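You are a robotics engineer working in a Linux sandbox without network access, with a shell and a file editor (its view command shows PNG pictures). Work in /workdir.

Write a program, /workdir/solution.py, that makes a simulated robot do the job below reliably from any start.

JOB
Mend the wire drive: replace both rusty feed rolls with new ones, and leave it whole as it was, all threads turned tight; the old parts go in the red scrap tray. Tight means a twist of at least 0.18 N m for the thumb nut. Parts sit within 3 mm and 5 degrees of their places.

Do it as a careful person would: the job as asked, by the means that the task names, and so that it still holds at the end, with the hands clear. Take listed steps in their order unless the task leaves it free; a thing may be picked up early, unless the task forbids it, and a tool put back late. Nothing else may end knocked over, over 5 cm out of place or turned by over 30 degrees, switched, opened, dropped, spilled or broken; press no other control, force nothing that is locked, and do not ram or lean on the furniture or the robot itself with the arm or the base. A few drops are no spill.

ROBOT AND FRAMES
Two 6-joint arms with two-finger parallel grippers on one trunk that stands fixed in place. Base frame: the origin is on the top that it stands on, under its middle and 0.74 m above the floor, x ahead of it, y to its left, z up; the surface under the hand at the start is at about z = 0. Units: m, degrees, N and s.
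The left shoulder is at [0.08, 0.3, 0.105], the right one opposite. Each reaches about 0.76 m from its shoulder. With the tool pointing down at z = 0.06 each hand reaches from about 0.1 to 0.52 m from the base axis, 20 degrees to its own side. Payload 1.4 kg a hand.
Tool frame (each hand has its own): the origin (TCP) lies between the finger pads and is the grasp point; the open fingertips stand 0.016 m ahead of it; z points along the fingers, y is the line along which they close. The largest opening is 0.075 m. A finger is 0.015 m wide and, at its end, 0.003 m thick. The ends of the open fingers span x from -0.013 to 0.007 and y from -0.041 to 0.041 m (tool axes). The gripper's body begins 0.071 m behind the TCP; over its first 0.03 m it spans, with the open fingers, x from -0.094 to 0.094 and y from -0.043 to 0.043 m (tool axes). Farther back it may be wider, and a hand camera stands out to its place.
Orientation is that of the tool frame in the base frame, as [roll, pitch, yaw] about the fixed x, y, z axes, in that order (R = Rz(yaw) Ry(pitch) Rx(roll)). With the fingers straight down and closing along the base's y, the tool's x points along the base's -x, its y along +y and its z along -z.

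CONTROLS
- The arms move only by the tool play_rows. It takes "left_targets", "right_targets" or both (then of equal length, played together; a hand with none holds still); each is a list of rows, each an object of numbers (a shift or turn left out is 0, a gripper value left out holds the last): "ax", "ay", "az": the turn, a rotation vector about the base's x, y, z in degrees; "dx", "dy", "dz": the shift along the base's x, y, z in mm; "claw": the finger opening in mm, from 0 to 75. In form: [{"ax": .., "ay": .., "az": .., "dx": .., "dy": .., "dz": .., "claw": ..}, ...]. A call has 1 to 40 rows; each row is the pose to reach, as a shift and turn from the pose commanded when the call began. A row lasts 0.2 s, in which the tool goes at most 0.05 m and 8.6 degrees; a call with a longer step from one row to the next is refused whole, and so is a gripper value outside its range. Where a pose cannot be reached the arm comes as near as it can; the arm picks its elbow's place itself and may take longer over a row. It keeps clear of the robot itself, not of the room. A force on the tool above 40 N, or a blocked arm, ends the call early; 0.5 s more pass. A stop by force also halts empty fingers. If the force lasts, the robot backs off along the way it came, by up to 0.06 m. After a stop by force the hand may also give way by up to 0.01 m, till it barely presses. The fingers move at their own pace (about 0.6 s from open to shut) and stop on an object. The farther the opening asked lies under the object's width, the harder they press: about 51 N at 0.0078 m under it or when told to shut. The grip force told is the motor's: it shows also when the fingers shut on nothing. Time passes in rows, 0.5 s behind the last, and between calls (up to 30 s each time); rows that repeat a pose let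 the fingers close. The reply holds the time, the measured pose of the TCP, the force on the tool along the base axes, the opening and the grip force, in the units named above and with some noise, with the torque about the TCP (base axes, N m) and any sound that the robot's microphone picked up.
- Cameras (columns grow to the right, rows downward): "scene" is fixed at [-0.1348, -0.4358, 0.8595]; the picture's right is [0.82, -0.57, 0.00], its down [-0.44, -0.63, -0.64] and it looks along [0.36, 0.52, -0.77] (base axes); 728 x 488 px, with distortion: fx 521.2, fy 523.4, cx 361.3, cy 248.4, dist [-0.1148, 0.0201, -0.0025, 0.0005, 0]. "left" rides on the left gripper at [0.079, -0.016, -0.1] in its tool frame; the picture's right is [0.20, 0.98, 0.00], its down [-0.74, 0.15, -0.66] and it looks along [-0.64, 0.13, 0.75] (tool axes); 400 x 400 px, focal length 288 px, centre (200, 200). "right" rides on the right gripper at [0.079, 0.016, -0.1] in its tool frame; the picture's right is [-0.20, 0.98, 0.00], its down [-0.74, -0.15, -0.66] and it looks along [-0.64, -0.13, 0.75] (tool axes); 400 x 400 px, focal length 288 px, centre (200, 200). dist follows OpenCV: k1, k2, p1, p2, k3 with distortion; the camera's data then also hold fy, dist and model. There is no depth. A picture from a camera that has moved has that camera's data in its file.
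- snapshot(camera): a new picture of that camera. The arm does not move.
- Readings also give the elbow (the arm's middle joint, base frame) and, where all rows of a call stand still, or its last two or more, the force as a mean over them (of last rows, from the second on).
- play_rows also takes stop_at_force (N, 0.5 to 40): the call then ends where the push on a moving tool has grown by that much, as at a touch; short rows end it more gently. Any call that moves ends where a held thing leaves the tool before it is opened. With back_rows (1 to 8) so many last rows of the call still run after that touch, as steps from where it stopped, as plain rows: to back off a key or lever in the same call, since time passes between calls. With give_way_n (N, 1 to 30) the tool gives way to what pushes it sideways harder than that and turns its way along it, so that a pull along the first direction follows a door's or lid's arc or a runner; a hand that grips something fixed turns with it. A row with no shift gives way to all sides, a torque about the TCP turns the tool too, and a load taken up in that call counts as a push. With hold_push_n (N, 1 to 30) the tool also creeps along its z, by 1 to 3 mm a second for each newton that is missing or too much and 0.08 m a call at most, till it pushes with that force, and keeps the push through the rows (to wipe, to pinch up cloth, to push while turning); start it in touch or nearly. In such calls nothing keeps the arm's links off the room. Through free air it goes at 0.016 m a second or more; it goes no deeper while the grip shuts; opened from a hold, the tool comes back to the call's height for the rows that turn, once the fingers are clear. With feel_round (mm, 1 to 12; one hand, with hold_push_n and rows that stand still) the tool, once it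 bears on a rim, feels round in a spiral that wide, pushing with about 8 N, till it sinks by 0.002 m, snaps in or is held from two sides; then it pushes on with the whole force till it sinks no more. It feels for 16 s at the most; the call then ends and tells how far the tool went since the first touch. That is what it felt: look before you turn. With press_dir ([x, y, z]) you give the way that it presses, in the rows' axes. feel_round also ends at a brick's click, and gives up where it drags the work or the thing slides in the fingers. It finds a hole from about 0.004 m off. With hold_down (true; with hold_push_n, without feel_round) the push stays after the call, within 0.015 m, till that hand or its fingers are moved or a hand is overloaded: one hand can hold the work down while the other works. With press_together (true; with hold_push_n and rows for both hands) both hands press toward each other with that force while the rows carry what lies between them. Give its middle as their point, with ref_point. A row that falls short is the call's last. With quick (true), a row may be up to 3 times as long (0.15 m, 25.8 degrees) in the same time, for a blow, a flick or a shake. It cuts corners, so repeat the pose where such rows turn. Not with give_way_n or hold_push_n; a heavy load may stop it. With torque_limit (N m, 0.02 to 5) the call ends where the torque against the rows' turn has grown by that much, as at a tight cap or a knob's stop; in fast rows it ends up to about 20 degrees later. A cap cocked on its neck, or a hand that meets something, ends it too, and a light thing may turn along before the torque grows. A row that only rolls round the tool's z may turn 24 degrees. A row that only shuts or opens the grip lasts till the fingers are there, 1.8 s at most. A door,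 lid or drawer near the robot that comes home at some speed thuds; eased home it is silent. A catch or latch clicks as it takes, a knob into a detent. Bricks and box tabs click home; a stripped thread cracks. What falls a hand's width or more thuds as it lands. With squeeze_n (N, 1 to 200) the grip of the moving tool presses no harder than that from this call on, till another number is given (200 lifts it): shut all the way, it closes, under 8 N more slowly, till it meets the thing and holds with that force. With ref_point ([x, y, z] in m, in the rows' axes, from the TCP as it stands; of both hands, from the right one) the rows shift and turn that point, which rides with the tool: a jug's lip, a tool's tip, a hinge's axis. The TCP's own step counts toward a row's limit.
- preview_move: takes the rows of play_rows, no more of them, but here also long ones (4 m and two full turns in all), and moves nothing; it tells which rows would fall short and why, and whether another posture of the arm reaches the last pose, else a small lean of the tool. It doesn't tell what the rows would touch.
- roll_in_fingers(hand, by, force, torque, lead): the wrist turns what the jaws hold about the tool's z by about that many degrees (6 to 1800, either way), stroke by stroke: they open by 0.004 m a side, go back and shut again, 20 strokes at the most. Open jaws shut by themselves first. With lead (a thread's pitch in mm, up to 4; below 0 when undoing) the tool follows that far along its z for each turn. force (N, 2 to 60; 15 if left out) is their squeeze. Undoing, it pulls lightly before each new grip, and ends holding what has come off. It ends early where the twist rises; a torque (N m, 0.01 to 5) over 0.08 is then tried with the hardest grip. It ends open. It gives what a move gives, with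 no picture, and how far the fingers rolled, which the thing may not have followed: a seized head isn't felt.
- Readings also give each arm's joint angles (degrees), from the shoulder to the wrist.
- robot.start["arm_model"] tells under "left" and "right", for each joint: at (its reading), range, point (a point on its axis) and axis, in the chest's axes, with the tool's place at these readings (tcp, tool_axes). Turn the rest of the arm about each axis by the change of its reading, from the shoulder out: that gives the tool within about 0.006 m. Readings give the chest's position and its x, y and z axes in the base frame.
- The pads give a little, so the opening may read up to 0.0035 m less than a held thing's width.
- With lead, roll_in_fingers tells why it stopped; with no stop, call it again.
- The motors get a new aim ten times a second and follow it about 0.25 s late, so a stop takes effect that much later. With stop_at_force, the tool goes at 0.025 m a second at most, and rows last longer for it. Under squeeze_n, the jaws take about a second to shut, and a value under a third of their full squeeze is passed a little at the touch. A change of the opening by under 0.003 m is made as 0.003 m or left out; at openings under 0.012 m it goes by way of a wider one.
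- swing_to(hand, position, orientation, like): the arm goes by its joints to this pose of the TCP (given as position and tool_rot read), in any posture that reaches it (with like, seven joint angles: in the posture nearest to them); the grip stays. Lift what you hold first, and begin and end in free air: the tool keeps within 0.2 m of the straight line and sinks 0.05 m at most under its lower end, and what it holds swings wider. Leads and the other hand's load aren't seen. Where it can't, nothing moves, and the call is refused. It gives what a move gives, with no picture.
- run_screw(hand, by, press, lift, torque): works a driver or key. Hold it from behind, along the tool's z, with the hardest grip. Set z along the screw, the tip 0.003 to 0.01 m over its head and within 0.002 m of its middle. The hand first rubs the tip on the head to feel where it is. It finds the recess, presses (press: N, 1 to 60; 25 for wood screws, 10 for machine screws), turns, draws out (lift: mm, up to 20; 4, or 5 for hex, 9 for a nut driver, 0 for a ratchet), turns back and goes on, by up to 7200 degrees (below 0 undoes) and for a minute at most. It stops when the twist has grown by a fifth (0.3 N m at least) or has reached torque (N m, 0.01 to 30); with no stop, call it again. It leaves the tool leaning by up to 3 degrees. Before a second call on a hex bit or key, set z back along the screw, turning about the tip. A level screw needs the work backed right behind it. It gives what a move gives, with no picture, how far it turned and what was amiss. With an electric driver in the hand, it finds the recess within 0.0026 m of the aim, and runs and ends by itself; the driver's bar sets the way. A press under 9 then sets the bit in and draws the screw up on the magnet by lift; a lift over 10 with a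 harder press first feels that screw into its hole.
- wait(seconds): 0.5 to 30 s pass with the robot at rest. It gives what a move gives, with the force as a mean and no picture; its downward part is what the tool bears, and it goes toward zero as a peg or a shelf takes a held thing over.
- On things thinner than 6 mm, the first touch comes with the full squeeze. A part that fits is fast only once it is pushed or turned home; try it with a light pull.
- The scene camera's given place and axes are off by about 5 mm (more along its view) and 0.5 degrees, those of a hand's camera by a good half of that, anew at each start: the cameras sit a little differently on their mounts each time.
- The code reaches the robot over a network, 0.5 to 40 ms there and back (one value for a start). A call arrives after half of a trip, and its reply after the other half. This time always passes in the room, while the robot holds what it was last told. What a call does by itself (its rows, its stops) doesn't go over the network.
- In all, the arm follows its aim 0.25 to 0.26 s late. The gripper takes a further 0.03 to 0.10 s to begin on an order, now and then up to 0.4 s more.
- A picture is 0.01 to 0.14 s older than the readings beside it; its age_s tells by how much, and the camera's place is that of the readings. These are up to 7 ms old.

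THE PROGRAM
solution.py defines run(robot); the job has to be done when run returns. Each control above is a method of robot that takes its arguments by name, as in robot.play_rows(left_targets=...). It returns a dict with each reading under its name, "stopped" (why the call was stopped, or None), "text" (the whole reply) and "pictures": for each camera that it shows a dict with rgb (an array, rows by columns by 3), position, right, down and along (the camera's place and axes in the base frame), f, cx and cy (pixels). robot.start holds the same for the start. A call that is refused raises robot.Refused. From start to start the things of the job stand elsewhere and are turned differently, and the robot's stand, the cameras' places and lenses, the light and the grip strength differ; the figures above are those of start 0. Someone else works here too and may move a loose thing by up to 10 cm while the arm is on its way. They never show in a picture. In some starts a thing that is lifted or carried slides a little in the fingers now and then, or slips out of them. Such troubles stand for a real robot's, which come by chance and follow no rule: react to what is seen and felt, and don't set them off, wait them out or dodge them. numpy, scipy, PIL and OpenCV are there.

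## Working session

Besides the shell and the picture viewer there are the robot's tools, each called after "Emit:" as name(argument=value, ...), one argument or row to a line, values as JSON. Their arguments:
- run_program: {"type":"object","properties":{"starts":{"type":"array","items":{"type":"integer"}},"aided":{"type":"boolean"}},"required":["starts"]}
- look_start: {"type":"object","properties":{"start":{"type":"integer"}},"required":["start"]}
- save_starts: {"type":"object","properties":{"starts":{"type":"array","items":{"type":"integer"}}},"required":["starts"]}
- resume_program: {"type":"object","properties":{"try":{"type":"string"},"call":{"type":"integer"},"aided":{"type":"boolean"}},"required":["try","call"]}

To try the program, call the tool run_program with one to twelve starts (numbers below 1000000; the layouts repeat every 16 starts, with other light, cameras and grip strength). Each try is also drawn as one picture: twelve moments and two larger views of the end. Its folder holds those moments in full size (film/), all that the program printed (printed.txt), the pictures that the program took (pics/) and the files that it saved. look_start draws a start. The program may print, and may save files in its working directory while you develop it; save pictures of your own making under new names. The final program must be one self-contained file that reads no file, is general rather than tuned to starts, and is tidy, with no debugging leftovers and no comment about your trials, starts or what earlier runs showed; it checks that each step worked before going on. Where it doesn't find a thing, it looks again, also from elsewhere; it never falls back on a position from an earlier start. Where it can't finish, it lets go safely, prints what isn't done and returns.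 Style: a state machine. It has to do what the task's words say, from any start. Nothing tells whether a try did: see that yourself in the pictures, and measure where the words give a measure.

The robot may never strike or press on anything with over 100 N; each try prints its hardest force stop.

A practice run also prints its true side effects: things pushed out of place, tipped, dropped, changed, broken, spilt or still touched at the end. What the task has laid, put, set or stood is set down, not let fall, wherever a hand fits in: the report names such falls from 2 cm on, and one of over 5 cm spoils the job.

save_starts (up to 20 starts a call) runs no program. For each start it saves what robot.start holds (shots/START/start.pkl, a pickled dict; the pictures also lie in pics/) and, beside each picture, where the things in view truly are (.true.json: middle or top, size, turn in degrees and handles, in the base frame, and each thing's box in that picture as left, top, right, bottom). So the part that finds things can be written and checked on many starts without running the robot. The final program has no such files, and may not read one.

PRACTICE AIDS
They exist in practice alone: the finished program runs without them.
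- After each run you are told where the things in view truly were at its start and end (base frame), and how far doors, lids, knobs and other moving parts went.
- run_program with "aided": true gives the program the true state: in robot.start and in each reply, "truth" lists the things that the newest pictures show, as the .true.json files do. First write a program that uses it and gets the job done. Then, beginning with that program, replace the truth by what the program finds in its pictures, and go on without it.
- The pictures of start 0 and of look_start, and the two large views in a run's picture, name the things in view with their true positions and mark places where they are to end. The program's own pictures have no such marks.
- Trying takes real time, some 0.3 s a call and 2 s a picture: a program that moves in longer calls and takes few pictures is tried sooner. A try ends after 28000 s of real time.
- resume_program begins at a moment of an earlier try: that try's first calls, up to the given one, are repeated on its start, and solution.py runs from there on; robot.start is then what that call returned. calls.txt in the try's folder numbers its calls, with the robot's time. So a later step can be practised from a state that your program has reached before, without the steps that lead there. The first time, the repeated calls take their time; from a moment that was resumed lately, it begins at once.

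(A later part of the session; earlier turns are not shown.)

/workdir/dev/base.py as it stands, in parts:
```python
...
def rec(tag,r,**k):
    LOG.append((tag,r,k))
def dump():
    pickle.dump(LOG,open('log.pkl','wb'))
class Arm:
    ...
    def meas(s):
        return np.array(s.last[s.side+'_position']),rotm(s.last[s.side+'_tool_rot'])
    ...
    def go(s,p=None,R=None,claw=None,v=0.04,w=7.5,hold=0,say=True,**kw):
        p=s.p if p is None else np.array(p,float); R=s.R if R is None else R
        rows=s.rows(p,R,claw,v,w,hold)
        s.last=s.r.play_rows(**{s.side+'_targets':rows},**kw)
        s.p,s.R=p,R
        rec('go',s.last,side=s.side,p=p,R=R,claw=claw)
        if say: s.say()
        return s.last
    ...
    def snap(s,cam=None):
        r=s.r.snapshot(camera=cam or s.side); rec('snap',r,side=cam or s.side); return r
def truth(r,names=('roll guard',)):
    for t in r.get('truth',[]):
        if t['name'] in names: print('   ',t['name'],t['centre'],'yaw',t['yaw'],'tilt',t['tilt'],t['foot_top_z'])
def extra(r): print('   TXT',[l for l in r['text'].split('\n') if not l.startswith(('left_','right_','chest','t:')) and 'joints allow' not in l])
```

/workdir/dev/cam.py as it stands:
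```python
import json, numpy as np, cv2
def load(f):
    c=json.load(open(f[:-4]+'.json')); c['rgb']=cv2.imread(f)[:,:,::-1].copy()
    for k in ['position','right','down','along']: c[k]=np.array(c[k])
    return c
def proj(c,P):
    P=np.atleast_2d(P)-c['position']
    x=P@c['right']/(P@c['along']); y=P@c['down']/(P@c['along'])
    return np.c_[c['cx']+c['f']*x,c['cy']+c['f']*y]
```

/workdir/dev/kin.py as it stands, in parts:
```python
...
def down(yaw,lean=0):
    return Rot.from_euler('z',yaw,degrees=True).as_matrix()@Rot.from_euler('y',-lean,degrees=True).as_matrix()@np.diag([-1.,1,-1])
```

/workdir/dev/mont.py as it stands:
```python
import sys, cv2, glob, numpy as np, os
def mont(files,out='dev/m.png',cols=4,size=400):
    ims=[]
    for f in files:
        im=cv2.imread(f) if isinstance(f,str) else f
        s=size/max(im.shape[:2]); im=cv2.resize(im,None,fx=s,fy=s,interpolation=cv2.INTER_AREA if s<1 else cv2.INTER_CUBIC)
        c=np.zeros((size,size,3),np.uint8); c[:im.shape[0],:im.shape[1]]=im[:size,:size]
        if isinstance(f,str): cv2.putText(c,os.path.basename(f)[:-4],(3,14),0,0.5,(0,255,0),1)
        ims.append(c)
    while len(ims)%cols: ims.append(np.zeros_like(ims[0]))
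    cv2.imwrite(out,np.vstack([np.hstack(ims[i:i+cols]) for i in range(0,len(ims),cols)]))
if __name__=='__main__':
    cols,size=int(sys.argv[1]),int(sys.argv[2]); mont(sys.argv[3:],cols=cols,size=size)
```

```bash
cd /workdir; grep -v -e "-0.033, 0.111" -e "TXT \[\]" runs/006_start0/printed.txt | sed -e 's/ q \[.*\] stop/ stop/' | cut -c1-200 | head -52;  grep "0.254, 0.033" runs/006_start0/printed.txt | uniq
```

```text
left t 26.7 cmd [0.1996 0.1704 0.1697] err mm [-0.4  0.  -0.1] deg [-0.  -0.1 -0.1] F [-1.2, 3.9, -4.7] T [-0.1, -0.06, -0.05] w 0.0503 0.1 stop None
left t 30.4 cmd [0.254 0.033 0.15 ] err mm [2.  1.4 0.5] deg [-0.2 -0.5  0.6] F [-5.4, 8.7, -5.2] T [-0.1, -0.01, 0.08] w 0.0452 0.1 stop None
left t 31.5 cmd [0.254 0.033 0.123] err mm [ 0.9  0.6 -0.3] deg [ 0.3 -0.1  0.5] F [1.3, -0.9, 1.0] T [0.07, 0.04, 0.02] w 0.0452 0.0 stop None
left t 32.7 cmd [0.254 0.033 0.123] err mm [-0.9  0.8 -0.5] deg [0.3 0.4 0.2] F [2.0, -2.9, 1.4] T [0.26, 0.42, 0.07] w 0.0267 50.6 stop None
left t 34.0 cmd [0.254 0.033 0.123] err mm [ 1.1  0.4 -0.1] deg [-0.1 -0.1 -1. ] F [0.5, 0.9, -0.2] T [0.21, 0.61, -0.09] w 0.027 51.1 stop None
    thumb nut [0.254, 0.033, 0.111] yaw -62.0 tilt 0 [0.102, 0.119]
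left t 35.3 cmd [0.254 0.033 0.123] err mm [2.7 0.4 0.5] deg [ 0.2 -0.4 -1. ] F [-0.1, 2.2, -0.8] T [-0.15, 0.58, -0.09] w 0.027 50.9 stop None
    thumb nut [0.254, 0.033, 0.111] yaw -32.0 tilt 0 [0.102, 0.119]
left t 36.6 cmd [0.254 0.033 0.123] err mm [4.4 1.7 0.8] deg [ 0.6 -0.5 -0.8] F [2.2, 0.4, 1.0] T [-0.46, 0.13, -0.13] w 0.0267 51.6 stop None
    thumb nut [0.254, 0.033, 0.111] yaw -2.0 tilt 0 [0.102, 0.119]
left t 38.0 cmd [0.254 0.033 0.123] err mm [5.  3.8 1. ] deg [ 1.2 -0.9 -0.3] F [-4.1, 6.4, 0.1] T [-0.31, -0.11, -0.06] w 0.0267 50.7 stop None
    thumb nut [0.254, 0.033, 0.111] yaw 28.0 tilt 0 [0.102, 0.119]
left t 38.9 cmd [0.254 0.033 0.129] err mm [ 4.4  3.8 -4.7] deg [ 1.5 -0.6 -0.4] F [-0.9, 3.7, -2.0] T [-0.57, -0.09, -0.05] w 0.0267 51.5 stop None
    thumb nut [0.254, 0.033, 0.111] yaw 28.0 tilt 0 [0.102, 0.119]
left t 39.8 cmd [0.254 0.033 0.123] err mm [4.6 3.3 1. ] deg [ 1.4 -0.7 -0.4] F [1.3, 2.9, 1.0] T [-0.08, 0.12, -0.1] w 0.0267 51.0 stop None
left t 40.9 cmd [0.254 0.033 0.123] err mm [2.9 2.2 0.5] deg [ 0.8 -0.1 -0.2] F [1.2, -0.8, 2.0] T [0.08, -0.01, -0.07] w 0.0447 0.1 stop None
left t 42.8 cmd [0.254 0.033 0.123] err mm [ 1.9  0.2 -0.7] deg [0.1 0.1 0.6] F [2.0, -5.1, 2.7] T [0.11, -0.04, 0.1] w 0.0447 0.2 stop None
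left t 44.0 cmd [0.254 0.033 0.123] err mm [-0.7  1.1 -1. ] deg [0.4 0.4 0.1] F [0.5, 0.2, 0.0] T [-0.08, 0.06, 0.02] w 0.0275 51.3 stop None
left t 47.7 cmd [0.254 0.033 0.123] err mm [4.7 3.3 0.4] deg [ 1.  -1.  -0.6] F [1.8, 0.4, 1.7] T [-0.45, -0.06, -0.1] w 0.0272 50.7 stop None
    thumb nut [0.254, 0.033, 0.111] yaw 149.0 tilt 0 [0.103, 0.12]
left t 48.6 cmd [0.254 0.033 0.129] err mm [ 4.3  3.8 -5.3] deg [ 1.2 -0.8 -0.6] F [-2.8, 5.2, -4.8] T [-0.63, -0.22, -0.01] w 0.0272 51.1 stop None
    thumb nut [0.254, 0.033, 0.111] yaw 149.0 tilt 0 [0.103, 0.12]
left t 49.5 cmd [0.254 0.033 0.123] err mm [4.6 3.3 0.4] deg [ 1.  -1.  -0.6] F [1.7, -0.1, 1.7] T [0.02, 0.04, -0.1] w 0.0272 51.3 stop None
left t 50.6 cmd [0.254 0.033 0.123] err mm [2.5 1.8 0.7] deg [ 0.7 -0.6 -0.4] F [1.2, 0.6, 0.8] T [0.08, -0.05, -0.08] w 0.0452 0.0 stop None
left t 52.6 cmd [0.254 0.033 0.123] err mm [ 1.1 -0.2 -0.1] deg [0.  0.1 0.4] F [2.4, -4.5, 2.2] T [0.06, -0.01, 0.06] w 0.0452 0.0 stop None
left t 53.8 cmd [0.254 0.033 0.123] err mm [-0.9 -0.2 -0.5] deg [0.1 0.1 0.1] F [3.6, -5.8, 3.2] T [-0.09, 0.06, -0.05] w 0.0267 51.0 stop None
left t 57.5 cmd [0.254 0.033 0.123] err mm [5.4 3.6 1. ] deg [ 1.5 -1.5 -0.3] F [4.4, -2.7, 3.6] T [0.1, 0.08, -0.11] w 0.0265 50.8 stop None
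    thumb nut [0.254, 0.033, 0.112] yaw -98.0 tilt 0 [0.103, 0.12]
left t 58.4 cmd [0.254 0.033 0.129] err mm [ 4.9  4.1 -4.8] deg [ 1.6 -1.3 -0.3] F [-2.3, 4.0, -6.0] T [-0.1, -0.08, -0.06] w 0.0265 51.4 stop None
    thumb nut [0.254, 0.033, 0.112] yaw -98.0 tilt 0 [0.103, 0.12]
left t 59.3 cmd [0.254 0.033 0.123] err mm [5.3 3.6 0.9] deg [ 1.5 -1.5 -0.3] F [1.9, -0.6, 0.5] T [-0.08, -0.1, 0.0] w 0.0265 51.0 stop None
left t 60.5 cmd [0.254 0.033 0.123] err mm [2.4 1.7 1.1] deg [ 0.6 -0.4 -0.2] F [1.3, -1.6, 0.7] T [0.06, -0.04, -0.1] w 0.0445 0.1 stop None
left t 62.4 cmd [0.254 0.033 0.123] err mm [ 1.1 -0.3 -0.4] deg [-0.1 -0.1  0.4] F [4.1, -5.4, 2.3] T [0.03, -0.05, 0.02] w 0.0445 0.0 stop None
left t 63.5 cmd [0.254 0.033 0.123] err mm [-0.8  1.1 -0.6] deg [0.3 0.5 0.1] F [0.0, 1.1, 0.5] T [0.08, 0.21, -0.02] w 0.0267 50.4 stop None
left t 67.2 cmd [0.254 0.033 0.123] err mm [4.4 3.4 0.7] deg [ 1.1 -0.7 -0.5] F [9.0, -4.8, 3.6] T [-0.01, 0.35, -0.1] w 0.0265 50.1 stop None
    thumb nut [0.254, 0.033, 0.112] yaw 23.0 tilt 0 [0.104, 0.121]
left t 68.1 cmd [0.254 0.033 0.129] err mm [ 4.3  3.8 -5.3] deg [ 1.2 -0.6 -0.3] F [-0.9, 2.5, -4.3] T [-0.2, 0.11, -0.05] w 0.0265 50.5 stop None
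    thumb nut [0.254, 0.033, 0.112] yaw 24.0 tilt 0 [0.104, 0.121]
left t 69.0 cmd [0.254 0.033 0.123] err mm [4.5 3.4 0.5] deg [ 1.1 -0.7 -0.3] F [3.8, -1.3, 2.2] T [-0.19, -0.02, -0.07] w 0.0265 50.3 stop None
left t 70.2 cmd [0.254 0.033 0.123] err mm [3.6 1.8 1. ] deg [ 0.9 -0.6  0. ] F [3.0, -0.9, 1.8] T [0.07, -0.01, -0.06] w 0.0445 0.1 stop None
left t 72.4 cmd [0.254 0.033 0.123] err mm [ 0.3  0.5 -1. ] deg [ 0.1 -0.1  0.5] F [-0.2, 2.4, -2.0] T [-0.01, 0.02, 0.01] w 0.0445 0.1 stop None
left t 73.5 cmd [0.254 0.033 0.123] err mm [-0.8  1.2 -1.1] deg [0.2 0.2 0.4] F [0.4, 0.8, 0.4] T [0.01, 0.15, -0.01] w 0.0278 51.3 stop None
left t 77.2 cmd [0.254 0.033 0.123] err mm [5.  4.3 1. ] deg [ 1.4 -1.2 -0.1] F [7.4, -7.3, 4.8] T [0.38, 0.2, -0.15] w 0.0278 51.2 stop None
    thumb nut [0.254, 0.033, 0.113] yaw 144.0 tilt 0 [0.104, 0.121]
left t 78.2 cmd [0.254 0.033 0.129] err mm [ 4.   3.8 -5. ] deg [ 1.6 -1.  -0.2] F [-2.7, 3.5, -4.5] T [-0.23, -0.17, -0.06] w 0.0278 50.8 stop None
    thumb nut [0.254, 0.033, 0.113] yaw 144.0 tilt 0 [0.104, 0.121]
left t 79.1 cmd [0.254 0.033 0.123] err mm [4.2 3.4 0.8] deg [ 1.5 -1.  -0.2] F [2.5, -0.2, 1.5] T [0.07, 0.02, -0.05] w 0.0278 51.1 stop None
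left t 80.2 cmd [0.254 0.033 0.123] err mm [ 1.5  1.  -0.6] deg [ 0.8 -0.2  0.1] F [-1.0, 0.4, -0.8] T [0.02, -0.02, 0.0] w 0.0447 0.1 stop None
left t 82.1 cmd [0.254 0.033 0.123] err mm [ 1.8 -1.  -0.4] deg [ 0.2 -0.1  0.6] F [6.4, -7.4, 3.6] T [0.02, 0.09, 0.05] w 0.0447 0.0 stop None
left t 83.2 cmd [0.254 0.033 0.123] err mm [-1.  -0.4 -1.1] deg [0.2 0.5 0.1] F [2.6, -2.6, 1.9] T [0.4, 0.49, 0.02] w 0.0267 50.8 stop None
left t 87.0 cmd [0.254 0.033 0.123] err mm [5.7 3.8 0.5] deg [ 1.5 -1.1 -0.3] F [3.5, -0.8, 2.0] T [-0.08, 0.03, -0.08] w 0.0265 50.9 stop None
    thumb nut [0.254, 0.033, 0.113] yaw -98.0 tilt 0 [0.104, 0.121]
    thumb nut [0.254, 0.033, 0.111] yaw -62.0 tilt 0 [0.102, 0.119]
    thumb nut [0.254, 0.033, 0.111] yaw -32.0 tilt 0 [0.102, 0.119]
    thumb nut [0.254, 0.033, 0.111] yaw -2.0 tilt 0 [0.102, 0.119]
    thumb nut [0.254, 0.033, 0.111] yaw 28.0 tilt 0 [0.102, 0.119]
    thumb nut [0.254, 0.033, 0.111] yaw 149.0 tilt 0 [0.103, 0.12]
    thumb nut [0.254, 0.033, 0.112] yaw -98.0 tilt 0 [0.103, 0.12]
    thumb nut [0.254, 0.033, 0.112] yaw 23.0 tilt 0 [0.104, 0.121]
    thumb nut [0.254, 0.033, 0.112] yaw 24.0 tilt 0 [0.104, 0.121]
    thumb nut [0.254, 0.033, 0.113] yaw 144.0 tilt 0 [0.104, 0.121]
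    thumb nut [0.254, 0.033, 0.113] yaw -98.0 tilt 0 [0.104, 0.121]
    thumb nut [0.254, 0.033, 0.113] yaw 23.0 tilt 0 [0.105, 0.122]
    thumb nut [0.254, 0.033, 0.113] yaw 24.0 tilt 0 [0.105, 0.122]
    thumb nut [0.254, 0.033, 0.114] yaw 145.0 tilt 0 [0.105, 0.122]
    thumb nut [0.254, 0.033, 0.114] yaw -98.0 tilt 0 [0.106, 0.123]
```

```bash
cd /workdir; cat > dev/e6.py <<'E'
def run(robot):
    rec('start',robot.start)
    R=Arm(robot,'right'); L=Arm(robot,'left')
    z=0.127
    L.go([0.254,0.033,z],down(-114,0),claw=45)
    for i in range(14):
        L.go(claw=0,hold=1,squeeze_n=50,say=False)
        r=L.go([0.254,0.033,z],down(6,0),w=20,say=False)
        r=L.go([0.254,0.033,z+0.01],hold=1); extra(r);truth(r,['thumb nut'])
        if r['left_position'][2]>z+0.006: break
        r=L.go([0.254,0.033,z],hold=1,say=False)
        L.go(claw=45,hold=1,say=False)
        z+=0.0004
        L.go([0.254,0.033,z],R=down(-114,0),w=20,say=False)
    L.snap()
    r=L.go([0.254,0.033,0.15],hold=1); extra(r);truth(L.snap(),['thumb nut'])
    L.go([0.254,0.033,0.15],down(-54,0)); L.snap()
    L.go([0.36,0.15,0.14],down(-25,0)); L.snap()
    L.go([0.37,0.15,0.05],down(-25,0)); L.snap()
    r=L.go([0.37,0.15,0.01],v=0.003,stop_at_force=6); truth(L.snap(),['thumb nut'])
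    L.p,L.R=L.meas()
    L.go(claw=50,hold=1); truth(L.snap(),['thumb nut'])
    L.go(L.p+[0,0,0.04]); L.snap()
    L.go([0.36,0.15,0.14],down(-25,0)); L.snap()
    L.go([0.254,0.033,0.15],down(-54,0),claw=56); L.snap()
    L.go([0.254,0.033,0.109],v=0.01); L.snap()
    L.go(claw=0,hold=1); L.snap()
    for z in [0.113,0.118,0.125,0.135,0.15]:
        r=L.go([0.254,0.033,z],v=0.003,hold=1);extra(r); truth(L.snap(),['rusty feed roll'])
    dump()
E
cat dev/kin.py dev/base.py dev/e6.py > solution.py; tail -1 runs/006_start0/calls.txt
```

```text
87 121.0 s play_rows
```

Emit:
resume_program(
  try="006_start0",
  call=87,
  aided=true,
)

```text
start 0: the program ran to its end; ended at 180 s after 61 calls; force stops 0; side effects: wd worn0 is still touched; picture: runs/007_start0/film.png
truly, at the start (base frame, m): new feed roll middle [0.147, -0.223, 0.006], turned -41.0 degrees; new feed roll middle [0.163, -0.049, 0.006], turned 6.0 degrees; roll guard middle [0.238, 0.0, 0.111], turned -90.0 degrees; scrap top [0.32, 0.3, 0.004], turned -90.0 degrees; red scrap tray middle [0.32, 0.3, 0.015], turned -90.0 degrees; peg board middle [0.25, -0.27, 0.01], turned -90.0 degrees; leaflet middle [0.625, 0.11, 0.133], turned -100.0 degrees
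truly, at the end (base frame, m): new feed roll middle [0.147, -0.223, 0.006], turned -41.0 degrees; new feed roll middle [0.163, -0.049, 0.006], turned 6.0 degrees; thumb nut middle [0.365, 0.15, 0.009], turned 111.0 degrees; thumb nut middle [0.254, -0.033, 0.111], turned -90.0 degrees; roll guard middle [0.192, 0.167, 0.033], turned 0.0 degrees; rusty feed roll middle [0.254, 0.032, 0.136], turned -91.0 degrees; rusty feed roll middle [0.254, -0.033, 0.096], turned -90.0 degrees; peg board middle [0.25, -0.27, 0.01], turned -90.0 degrees; red scrap tray middle [0.32, 0.3, 0.015], turned -90.0 degrees; leaflet middle [0.625, 0.11, 0.133], turned -100.0 degrees
top None
left t 168.5 cmd [0.36 0.15 0.14] err mm [ 0.6  2.1 -2.5] deg [ 0.   0.3 -0.2] F [-2.3, 2.0, -4.3] T [-0.03, -0.11, -0.06] w 0.0498 0.1 q [26.0, 24.7, 0.0, 71.6, 84.0, 89.9, 0.8] stop None
left t 169.9 cmd [0.254 0.033 0.15 ] err mm [1.7 1.4 1.5] deg [-0.9 -0.1  0.1] F [4.4, -4.0, 3.5] T [0.05, 0.0, -0.09] w 0.0558 0.0 q [53.5, 22.7, 0.0, 71.0, 85.4, 89.6, -0.4] stop None
left t 171.5 cmd [0.254 0.033 0.109] err mm [0.8 0.5 1.5] deg [-0.4  0.2  0.1] F [5.4, -6.4, 2.7] T [0.08, 0.07, 0.0] w 0.0558 0.1 q [53.6, 22.5, 0.0, 80.8, 76.5, 89.6, -0.2] stop None
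left t 173.2 cmd [0.254 0.033 0.109] err mm [1.3 1.9 0.5] deg [-0.1  0.1  0.1] F [0.5, -1.2, 0.3] T [0.0, 0.05, -0.02] w 0.039 51.3 q [53.6, 22.5, 0.0, 81.1, 76.4, 89.9, -0.2] stop None
left t 174.3 cmd [0.254 0.033 0.113] err mm [ 1.5  1.8 -2. ] deg [-0.1 -0.1  0.1] F [5.1, -6.0, 1.6] T [0.0, 0.04, -0.01] w 0.039 51.0 q [53.6, 22.4, 0.0, 80.8, 76.7, 90.0, -0.2] stop None
   TXT []
    rusty feed roll [0.254, 0.033, 0.097] yaw -91.0 tilt 0 [0.091, 0.104]
    rusty feed roll [0.254, -0.033, 0.096] yaw -90.0 tilt 0 [0.09, 0.102]
left t 175.4 cmd [0.254 0.033 0.118] err mm [ 1.3  2.1 -2.6] deg [ 0.  -0.   0.1] F [0.0, 1.2, -1.4] T [-0.04, -0.08, 0.01] w 0.039 50.9 q [53.6, 22.5, 0.0, 79.7, 77.8, 90.0, -0.3] stop None
   TXT []
    rusty feed roll [0.254, 0.033, 0.102] yaw -91.0 tilt 0 [0.096, 0.108]
    rusty feed roll [0.254, -0.033, 0.096] yaw -90.0 tilt 0 [0.09, 0.102]
left t 176.8 cmd [0.254 0.033 0.125] err mm [ 2.4  0.5 -0.1] deg [-0.5 -0.4  0.1] F [0.8, -1.4, -1.1] T [-0.02, -0.01, -0.02] w 0.039 50.8 q [53.7, 22.5, 0.0, 77.5, 79.5, 90.0, -0.2] stop None
   TXT []
    rusty feed roll [0.255, 0.031, 0.111] yaw -91.0 tilt 1 [0.105, 0.118]
    rusty feed roll [0.254, -0.033, 0.096] yaw -90.0 tilt 0 [0.09, 0.102]
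left t 178.3 cmd [0.254 0.033 0.135] err mm [ 0.9  1.8 -1.5] deg [-0.2 -0.2  0.1] F [0.0, 1.8, -3.8] T [-0.06, -0.08, -0.01] w 0.039 51.1 q [53.7, 22.5, 0.0, 75.5, 81.7, 90.0, -0.2] stop None
   TXT []
    rusty feed roll [0.254, 0.032, 0.12] yaw -91.0 tilt 1 [0.114, 0.126]
    rusty feed roll [0.254, -0.033, 0.096] yaw -90.0 tilt 0 [0.09, 0.102]
left t 180.0 cmd [0.254 0.033 0.15 ] err mm [ 1.9  1.5 -0.4] deg [-0.5 -0.4  0.2] F [0.4, 1.2, -1.7] T [-0.01, -0.03, -0.01] w 0.039 50.6 q [53.6, 22.8, 0.0, 71.3, 85.2, 90.0, -0.2] stop None
   TXT []
    rusty feed roll [0.254, 0.032, 0.136] yaw -91.0 tilt 1 [0.13, 0.143]
    rusty feed roll [0.254, -0.033, 0.096] yaw -90.0 tilt 0 [0.09, 0.102]
```

```bash
cd /workdir; grep -v -e "-0.033, 0.111" -e "TXT \[\]" runs/007_start0/printed.txt | sed -e 's/ q \[.*\] stop/ stop/' | cut -c1-200 | head -28; python3 dev/mont.py 4 380 $(ls runs/007_start0/pics/*_left.png)
```

```text
left t 121.7 cmd [0.254 0.033 0.127] err mm [-0.6  0.4 -2.4] deg [0.2 0.4 0. ] F [0.2, -1.4, -0.2] T [-0.03, -0.05, 0.04] w 0.0445 0.1 stop None
left t 125.7 cmd [0.254 0.033 0.137] err mm [  4.5   4.5 -10.2] deg [ 1.7 -0.5 -0.4] F [-2.1, 4.9, -7.9] T [-0.62, -0.14, -0.03] w 0.0265 51.1 stop None
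    thumb nut [0.254, 0.033, 0.115] yaw 23.0 tilt 0 [0.106, 0.123]
left t 133.8 cmd [0.254  0.033  0.1374] err mm [ 3.6  3.8 -9.1] deg [ 1.4 -1.  -0.7] F [1.0, 2.0, -3.5] T [-0.2, -0.04, -0.1] w 0.0278 51.0 stop None
    thumb nut [0.254, 0.033, 0.115] yaw 143.0 tilt 0 [0.107, 0.124]
left t 141.7 cmd [0.254  0.033  0.1378] err mm [ 4.2  4.3 -8.1] deg [ 1.5 -1.  -0.6] F [-1.5, 3.3, -5.3] T [-0.23, -0.12, 0.01] w 0.0265 51.2 stop None
    thumb nut [0.254, 0.033, 0.115] yaw -100.0 tilt 0 [0.107, 0.124]
left t 149.8 cmd [0.254  0.033  0.1382] err mm [ 3.6  4.4 -8.2] deg [ 1.  -1.1 -0.5] F [-3.8, 6.5, -8.5] T [-0.47, -0.19, 0.0] w 0.0265 50.8 stop None
    thumb nut [0.254, 0.033, 0.116] yaw 22.0 tilt 0 [0.107, 0.124]
left t 158.2 cmd [0.254  0.033  0.1386] err mm [ 1.9  2.  -0.7] deg [ 0.4 -0.9 -0.3] F [-0.4, 1.7, -1.1] T [0.03, -0.07, -0.05] w 0.0278 51.4 stop None
    thumb nut [0.251, 0.031, 0.126] yaw 142.0 tilt 2 [0.116, 0.135]
left t 159.2 cmd [0.254 0.033 0.15 ] err mm [ 1.   2.  -0.5] deg [ 0.4 -1.  -0.2] F [-3.0, 3.5, -2.0] T [0.03, -0.11, -0.01] w 0.0278 51.5 stop None
    thumb nut [0.251, 0.031, 0.137] yaw 142.0 tilt 2 [0.128, 0.146]
left t 161.3 cmd [0.254 0.033 0.15 ] err mm [-0.1  1.4  0.3] deg [-0.3 -0.3  0.2] F [-1.0, 1.3, -0.2] T [0.0, 0.04, 0.1] w 0.0278 51.3 stop None
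left t 162.7 cmd [0.36 0.15 0.14] err mm [-0.9 -0.7 -0.4] deg [ 0.2 -0.1 -0.4] F [-8.1, 3.9, -4.1] T [0.01, -0.06, -0.01] w 0.0278 50.8 stop None
left t 163.8 cmd [0.37 0.15 0.05] err mm [ 0.  -2.8  1.9] deg [ 0.1 -0.4 -0.3] F [0.5, -0.7, 2.6] T [0.04, 0.05, 0.06] w 0.0278 51.1 stop None
left t 165.5 cmd [0.37 0.15 0.01] err mm [-0.6 -0.6 30.1] deg [ 0.3 -0.  -0.3] F [-0.7, 0.9, -0.3] T [0.01, -0.01, 0.0] w 0.0278 51.0 stop stopped in row 6 (left hand): the force on the tool changed b
    thumb nut [0.365, 0.15, 0.03] yaw 111.0 tilt 1 [0.021, 0.039]
left t 166.7 cmd [0.3694 0.1494 0.0401] err mm [-0.5  0.6 -0.4] deg [0. 0. 0.] F [-1.0, -0.3, -1.4] T [0.02, -0.02, -0.03] w 0.0498 0.1 stop None
    thumb nut [0.365, 0.15, 0.009] yaw 111.0 tilt 0 [0.0, 0.017]
left t 167.6 cmd [0.3694 0.1494 0.0801] err mm [-1.5  1.2 -2.2] deg [ 0.   0.1 -0. ] F [-1.3, -0.3, -2.2] T [-0.03, -0.07, 0.01] w 0.0498 0.0 stop None
left t 168.5 cmd [0.36 0.15 0.14] err mm [ 0.6  2.1 -2.5] deg [ 0.   0.3 -0.2] F [-2.3, 2.0, -4.3] T [-0.03, -0.11, -0.06] w 0.0498 0.1 stop None
left t 169.9 cmd [0.254 0.033 0.15 ] err mm [1.7 1.4 1.5] deg [-0.9 -0.1  0.1] F [4.4, -4.0, 3.5] T [0.05, 0.0, -0.09] w 0.0558 0.0 stop None
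left t 171.5 cmd [0.254 0.033 0.109] err mm [0.8 0.5 1.5] deg [-0.4  0.2  0.1] F [5.4, -6.4, 2.7] T [0.08, 0.07, 0.0] w 0.0558 0.1 stop None
left t 173.2 cmd [0.254 0.033 0.109] err mm [1.3 1.9 0.5] deg [-0.1  0.1  0.1] F [0.5, -1.2, 0.3] T [0.0, 0.05, -0.02] w 0.039 51.3 stop None
left t 174.3 cmd [0.254 0.033 0.113] err mm [ 1.5  1.8 -2. ] deg [-0.1 -0.1  0.1] F [5.1, -6.0, 1.6] T [0.0, 0.04, -0.01] w 0.039 51.0 stop None
    rusty feed roll [0.254, 0.033, 0.097] yaw -91.0 tilt 0 [0.091, 0.104]
    rusty feed roll [0.254, -0.033, 0.096] yaw -90.0 tilt 0 [0.09, 0.102]
```

View /workdir/dev/m.png

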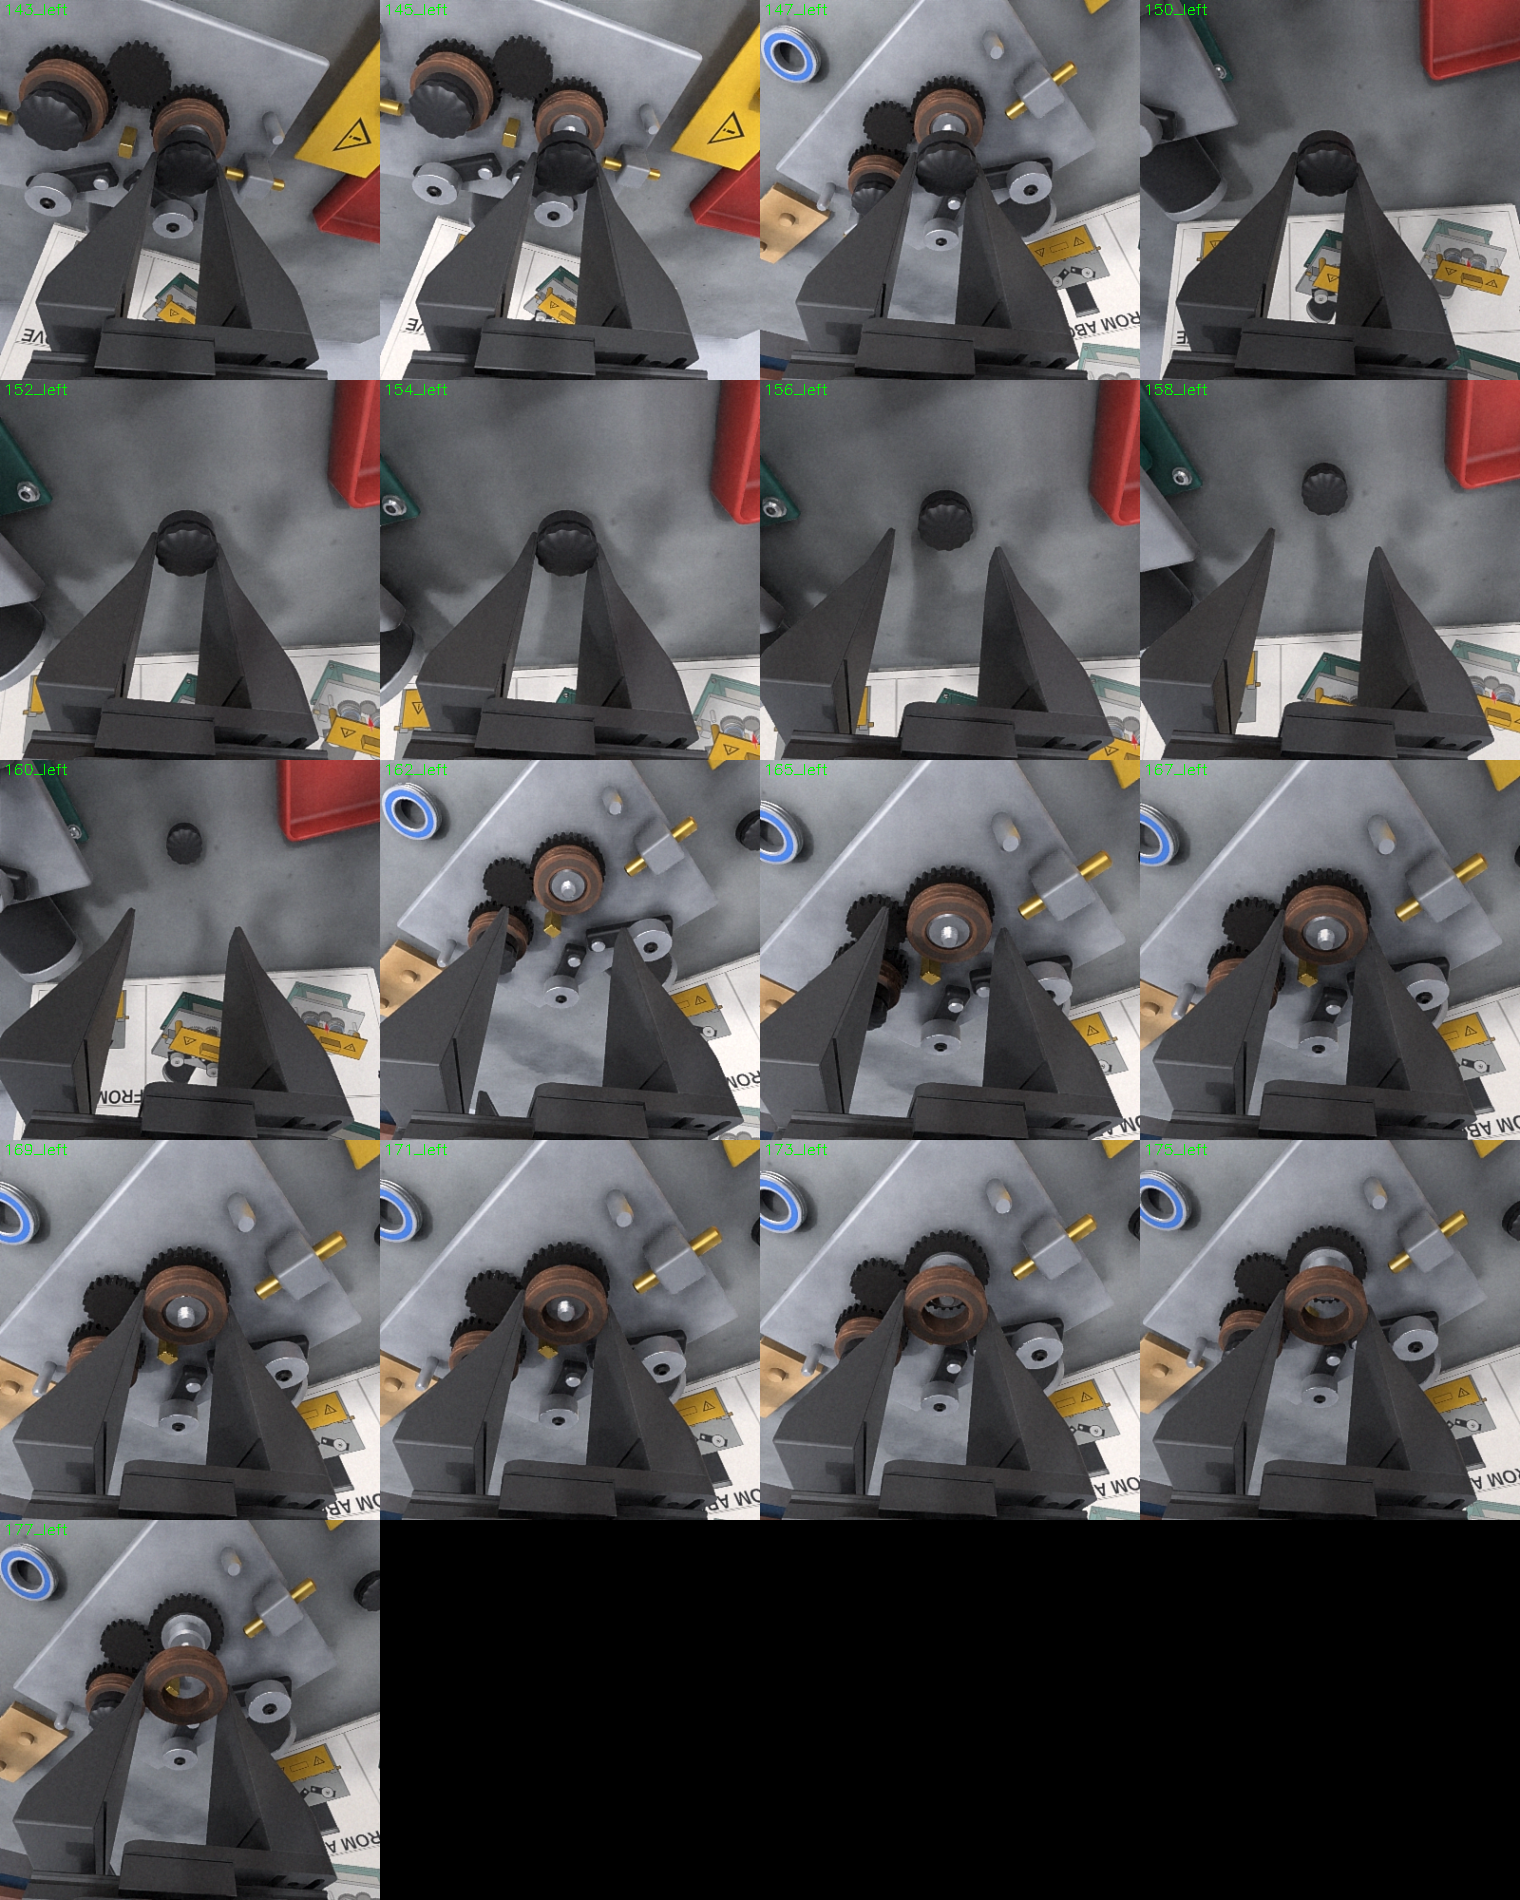

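```bash
cd /workdir; cat >> dev/base.py <<'E'
def lean_pose(side,p,yaw,lean):
    sg=1 if side=='left' else -1
    az=np.arctan2(p[1]-0.3*sg,p[0]-0.06)
    return Rot.from_rotvec(-np.radians(lean)*np.array([-np.sin(az),np.cos(az),0])).as_matrix()@down(yaw,0)
E
cat > dev/e7.py <<'E'
def run(robot):
    rec('start',robot.start)
    R=Arm(robot,'right'); L=Arm(robot,'left')
    L.go([0.32,0.3,0.15],down(0,0)); L.snap()
    L.go([0.32,0.3,0.06]); L.snap()
    for z in [0.03,0.025,0.02,0.015,0.01]:
        r=L.go([0.32,0.3,z],v=0.005); truth(r,['rusty feed roll'])
    L.go([0.32,0.3,0.02],claw=56,hold=1); L.go([0.32,0.3,0.15]); L.snap()
    for x,y,z,yaw,lean in [(0.254,0.033,0.14,-54,0),(0.254,0.033,0.135,0,0),(0.254,0.033,0.135,-100,0),(0.254,0.033,0.135,-150,0),(0.22,0.05,0.135,-40,30),(0.26,0.07,0.135,-90,35),(0.27,0.09,0.135,-90,50),(0.28,0.0,0.14,-20,20),(0.3,0.04,0.14,-90,20),(0.33,0.06,0.14,-100,10),(0.33,0.03,0.14,-130,10)]:
        L.go([x,y,z],down(yaw,lean),claw=75); L.snap()
    L.go([0.3,0.1,0.17],down(-54,15))
    L.go([0.3,0.3,0.2],down(0,20))
    dump()
E
cat dev/kin.py dev/base.py dev/e7.py > solution.py; tail -1 runs/007_start0/calls.txt
```

```text
148 180.0 s snapshot
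```

Emit:
resume_program(
  try="007_start0",
  call=147,
  aided=true,
)

```text
start 0: the program ran to its end; ended at 219 s after 36 calls; force stops 0; side effects: none; picture: runs/008_start0/film.png
truly, at the start (base frame, m): new feed roll middle [0.147, -0.223, 0.006], turned -41.0 degrees; new feed roll middle [0.163, -0.049, 0.006], turned 6.0 degrees; roll guard middle [0.238, 0.0, 0.111], turned -90.0 degrees; scrap top [0.32, 0.3, 0.004], turned -90.0 degrees; red scrap tray middle [0.32, 0.3, 0.015], turned -90.0 degrees; peg board middle [0.25, -0.27, 0.01], turned -90.0 degrees; leaflet middle [0.625, 0.11, 0.133], turned -100.0 degrees
truly, at the end (base frame, m): new feed roll middle [0.147, -0.223, 0.006], turned -41.0 degrees; new feed roll middle [0.163, -0.049, 0.006], turned 6.0 degrees; thumb nut middle [0.365, 0.15, 0.009], turned 111.0 degrees; thumb nut middle [0.254, -0.033, 0.111], turned -90.0 degrees; roll guard middle [0.192, 0.167, 0.033], turned 0.0 degrees; rusty feed roll middle [0.316, 0.295, 0.01], turned -37.0 degrees; rusty feed roll middle [0.254, -0.033, 0.096], turned -90.0 degrees; scrap top [0.32, 0.296, 0.004], turned -90.0 degrees; peg board middle [0.25, -0.27, 0.01], turned -90.0 degrees; red scrap tray middle [0.32, 0.296, 0.015], turned -90.0 degrees; leaflet middle [0.625, 0.11, 0.133], turned -100.0 degrees
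.4, 82.0, 90.1, 0.4] stop None
left t 192.7 cmd [0.254 0.033 0.14 ] err mm [-3.2 -0.2  0. ] deg [-0.2  0.4  0.2] F [-3.1, 5.6, -3.2] T [-0.01, -0.04, 0.04] w 0.0747 0.0 q [54.2, 22.9, 0.0, 73.6, 83.6, 89.6, 0.4] stop None
left t 194.8 cmd [0.254 0.033 0.135] err mm [-2.3 -1.6  0.2] deg [ 0.1  0.4 -0.4] F [1.9, -3.1, 2.8] T [0.01, 0.03, -0.07] w 0.0747 0.0 q [48.7, 19.4, 0.0, 79.5, 81.4, 89.8, 48.2] stop None
left t 198.1 cmd [0.254 0.033 0.135] err mm [-0.6 -0.5  0.4] deg [0.5 0.6 0.1] F [-3.3, 4.0, -2.6] T [-0.03, -0.07, 0.1] w 0.0747 0.2 q [59.0, 20.9, 0.0, 77.5, 82.4, 89.8, -40.9] stop None
left t 200.1 cmd [0.254 0.033 0.135] err mm [-0.5 -1.1  0.5] deg [0.8 0.1 0.3] F [1.0, -2.2, 1.2] T [0.01, 0.02, 0.06] w 0.0747 0.1 q [62.0, 13.3, 0.0, 87.4, 80.0, 90.3, -87.8] stop None
left t 203.8 cmd [0.22  0.05  0.135] err mm [-0.5 -1.2  1.3] deg [ 0.3  0.8 -0.4] F [1.0, -1.9, 0.9] T [0.01, 0.04, -0.06] w 0.0747 0.0 q [60.3, -10.9, 0.0, 113.8, 49.3, 99.4, 17.6] stop None
left t 205.7 cmd [0.26  0.07  0.135] err mm [-2.5 -0.3  0.6] deg [ 0.5 -0.1  0.1] F [-4.9, 1.7, -4.6] T [-0.01, -0.07, 0.05] w 0.0747 0.0 q [41.2, -8.9, 0.0, 112.9, 51.6, 64.8, -43.2] stop None
left t 206.9 cmd [0.27  0.09  0.135] err mm [-1.9 -1.5  1.3] deg [ 0.8 -0.1  0.1] F [2.9, -1.3, 1.6] T [0.13, 0.09, 0.09] w 0.0747 0.0 q [28.8, -15.6, 0.0, 123.1, 43.2, 48.5, -49.8] stop None
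left t 209.6 cmd [0.28 0.   0.14] err mm [-1.8 -0.6  1.6] deg [-0.3  0.4 -0.4] F [-2.3, 4.7, -3.7] T [-0.07, -0.03, -0.06] w 0.0747 0.1 q [55.1, 14.6, 0.0, 83.8, 65.0, 100.7, 33.3] stop None
left t 212.1 cmd [0.3  0.04 0.14] err mm [-1.1 -1.1  1.6] deg [ 0.5 -0.1 -0.1] F [-7.8, 4.2, -5.1] T [0.01, -0.14, 0.07] w 0.0747 0.2 q [46.0, 11.8, 0.0, 87.2, 66.7, 76.6, -42.4] stop None
left t 213.1 cmd [0.33 0.06 0.14] err mm [-2.9 -0.8  1.4] deg [ 0.1  0.5 -0.2] F [-8.2, 5.2, -5.2] T [-0.08, -0.03, 0.06] w 0.0747 0.1 q [43.9, 20.4, 0.0, 75.6, 78.8, 81.4, -55.9] stop None
left t 214.4 cmd [0.33 0.03 0.14] err mm [-0.5  0.6  2.2] deg [ 0.3 -0.5  0.2] F [-2.7, 3.5, -2.5] T [-0.02, -0.05, 0.04] w 0.0747 0.2 q [47.4, 25.0, 0.0, 68.9, 84.6, 80.7, -82.2] stop None
left t 217.2 cmd [0.3  0.1  0.17] err mm [-1.8 -1.7  0.9] deg [ 0.2  0.5 -0.6] F [0.6, -0.9, 0.0] T [-0.09, -0.03, -0.09] w 0.0747 0.0 q [40.2, 5.9, 0.0, 87.1, 72.9, 86.1, -14.0] stop None
left t 219.3 cmd [0.3 0.3 0.2] err mm [-0.8 -2.1  1.5] deg [ 0.2  0.2 -0.3] F [1.3, -0.2, -0.7] T [0.03, -0.08, -0.03] w 0.0747 0.1 q [0.7, -13.1, 0.0, 98.3, 75.0, 90.3, 0.3] stop None
```

```bash
cd /workdir; grep -v -e "-0.033, 0.096" runs/008_start0/printed.txt | sed -e 's/ q \[.*\] stop/ stop/' | cut -c1-200 | head -14; ls runs/008_start0/pics/*png | xargs -n1 basename | tr '\n' ' '; cat > dev/ortho.py <<'E'
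import sys; sys.path.insert(0,'dev')
from cam import *
def ortho(c,z,x0=-0.07,x1=0.13,y0=-0.12,y1=0.12,s=5000,org=(0.238,0)):
    xs=np.arange(x1,x0,-1/s); ys=np.arange(y1,y0,-1/s)
    X,Y=np.meshgrid(xs,ys,indexing='ij')
    uv=proj(c,np.c_[X.ravel()+org[0],Y.ravel()+org[1],np.full(X.size,z)]).astype(np.float32)-0.5
    im=cv2.remap(c['rgb'][:,:,::-1].copy(),uv[:,0].reshape(X.shape),uv[:,1].reshape(X.shape),cv2.INTER_CUBIC)
    for x in np.arange(np.ceil(x0*50)/50,x1,0.02):
        r=int((x1-x)*s); cv2.line(im,(0,r),(im.shape[1],r),(0,255,0),1); cv2.putText(im,'%d'%round(x*1e3),(2,r-2),0,0.5,(0,0,255))
    for y in np.arange(np.ceil(y0*50)/50,y1,0.02):
        r=int((y1-y)*s); cv2.line(im,(r,0),(r,im.shape[0]),(0,255,0),1); cv2.putText(im,'%d'%round(y*1e3),(r+2,14),0,0.5,(0,0,255))
    return im
if __name__=='__main__':
    cv2.imwrite('dev/o.png',ortho(load(sys.argv[1]),float(sys.argv[2])))
E
f=($(ls runs/008_start0/pics/*_left.png)); python3 dev/mont.py 3 600 ${f[3]} ${f[5]} ${f[6]} ${f[7]} ${f[8]} ${f[9]}; python3 dev/ortho.py ${f[5]} 0.078
```

```text
left t 182.1 cmd [0.32 0.3  0.15] err mm [-1.3 -1.9  2.8] deg [0.2 0.3 0.1] F [-5.9, -0.9, -3.7] T [-0.07, -0.07, -0.06] w 0.039 51.6 stop None
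left t 183.3 cmd [0.32 0.3  0.06] err mm [-0.5 -1.2  1.7] deg [0.1 0.2 0.2] F [2.3, -0.5, 1.2] T [0.04, 0.15, 0.04] w 0.039 51.1 stop None
left t 185.0 cmd [0.32 0.3  0.03] err mm [-1.1 -1.5  1.8] deg [0.1 0.3 0.1] F [3.1, -0.4, 0.5] T [0.03, 0.04, -0.01] w 0.0387 51.5 stop None
    rusty feed roll [0.316, 0.299, 0.021] yaw -37.0 tilt 1 [0.014, 0.027]
left t 185.7 cmd [0.32  0.3   0.025] err mm [-1.  -1.2  1.6] deg [0.1 0.3 0.1] F [-0.4, -0.2, -0.1] T [0.01, 0.03, 0.03] w 0.0387 50.9 stop None
    rusty feed roll [0.316, 0.299, 0.016] yaw -37.0 tilt 1 [0.009, 0.022]
left t 186.6 cmd [0.32 0.3  0.02] err mm [-1.3 -1.1  2.6] deg [0.1 0.2 0.1] F [0.4, 0.0, 0.7] T [0.03, 0.1, 0.02] w 0.0387 51.1 stop None
    rusty feed roll [0.316, 0.299, 0.012] yaw -37.0 tilt 1 [0.005, 0.018]
left t 187.6 cmd [0.32  0.3   0.015] err mm [-1.  -1.3  5.9] deg [0.1 0.2 0.1] F [1.8, -0.4, 3.4] T [0.03, 0.08, 0.0] w 0.0387 50.9 stop None
    rusty feed roll [0.316, 0.299, 0.01] yaw -37.0 tilt 1 [0.004, 0.016]
left t 188.3 cmd [0.32 0.3  0.01] err mm [-1.  -1.3 10.6] deg [0.1 0.2 0.1] F [2.6, -0.7, 6.7] T [0.09, 0.09, 0.0] w 0.0387 50.3 stop None
    rusty feed roll [0.316, 0.299, 0.01] yaw -37.0 tilt 0 [0.004, 0.016]
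left t 189.2 cmd [0.32 0.3  0.02] err mm [-3.6 -0.1  1.5] deg [ 0.2  0.7 -0.1] F [0.4, 0.9, -2.2] T [0.0, -0.03, 0.05] w 0.0558 0.0 stop None
left t 190.5 cmd [0.32 0.3  0.15] err mm [-2.4 -2.1  0.2] deg [ 0.1  0.5 -0.1] F [-4.1, 0.6, -3.6] T [0.03, -0.06, -0.01] w 0.0558 0.1 stop None
180_left.png 182_left.png 191_left.png 193_left.png 195_left.png 198_left.png 200_left.png 202_left.png 204_left.png 206_left.png 209_left.png 211_left.png 213_left.png 215_left.png 
```

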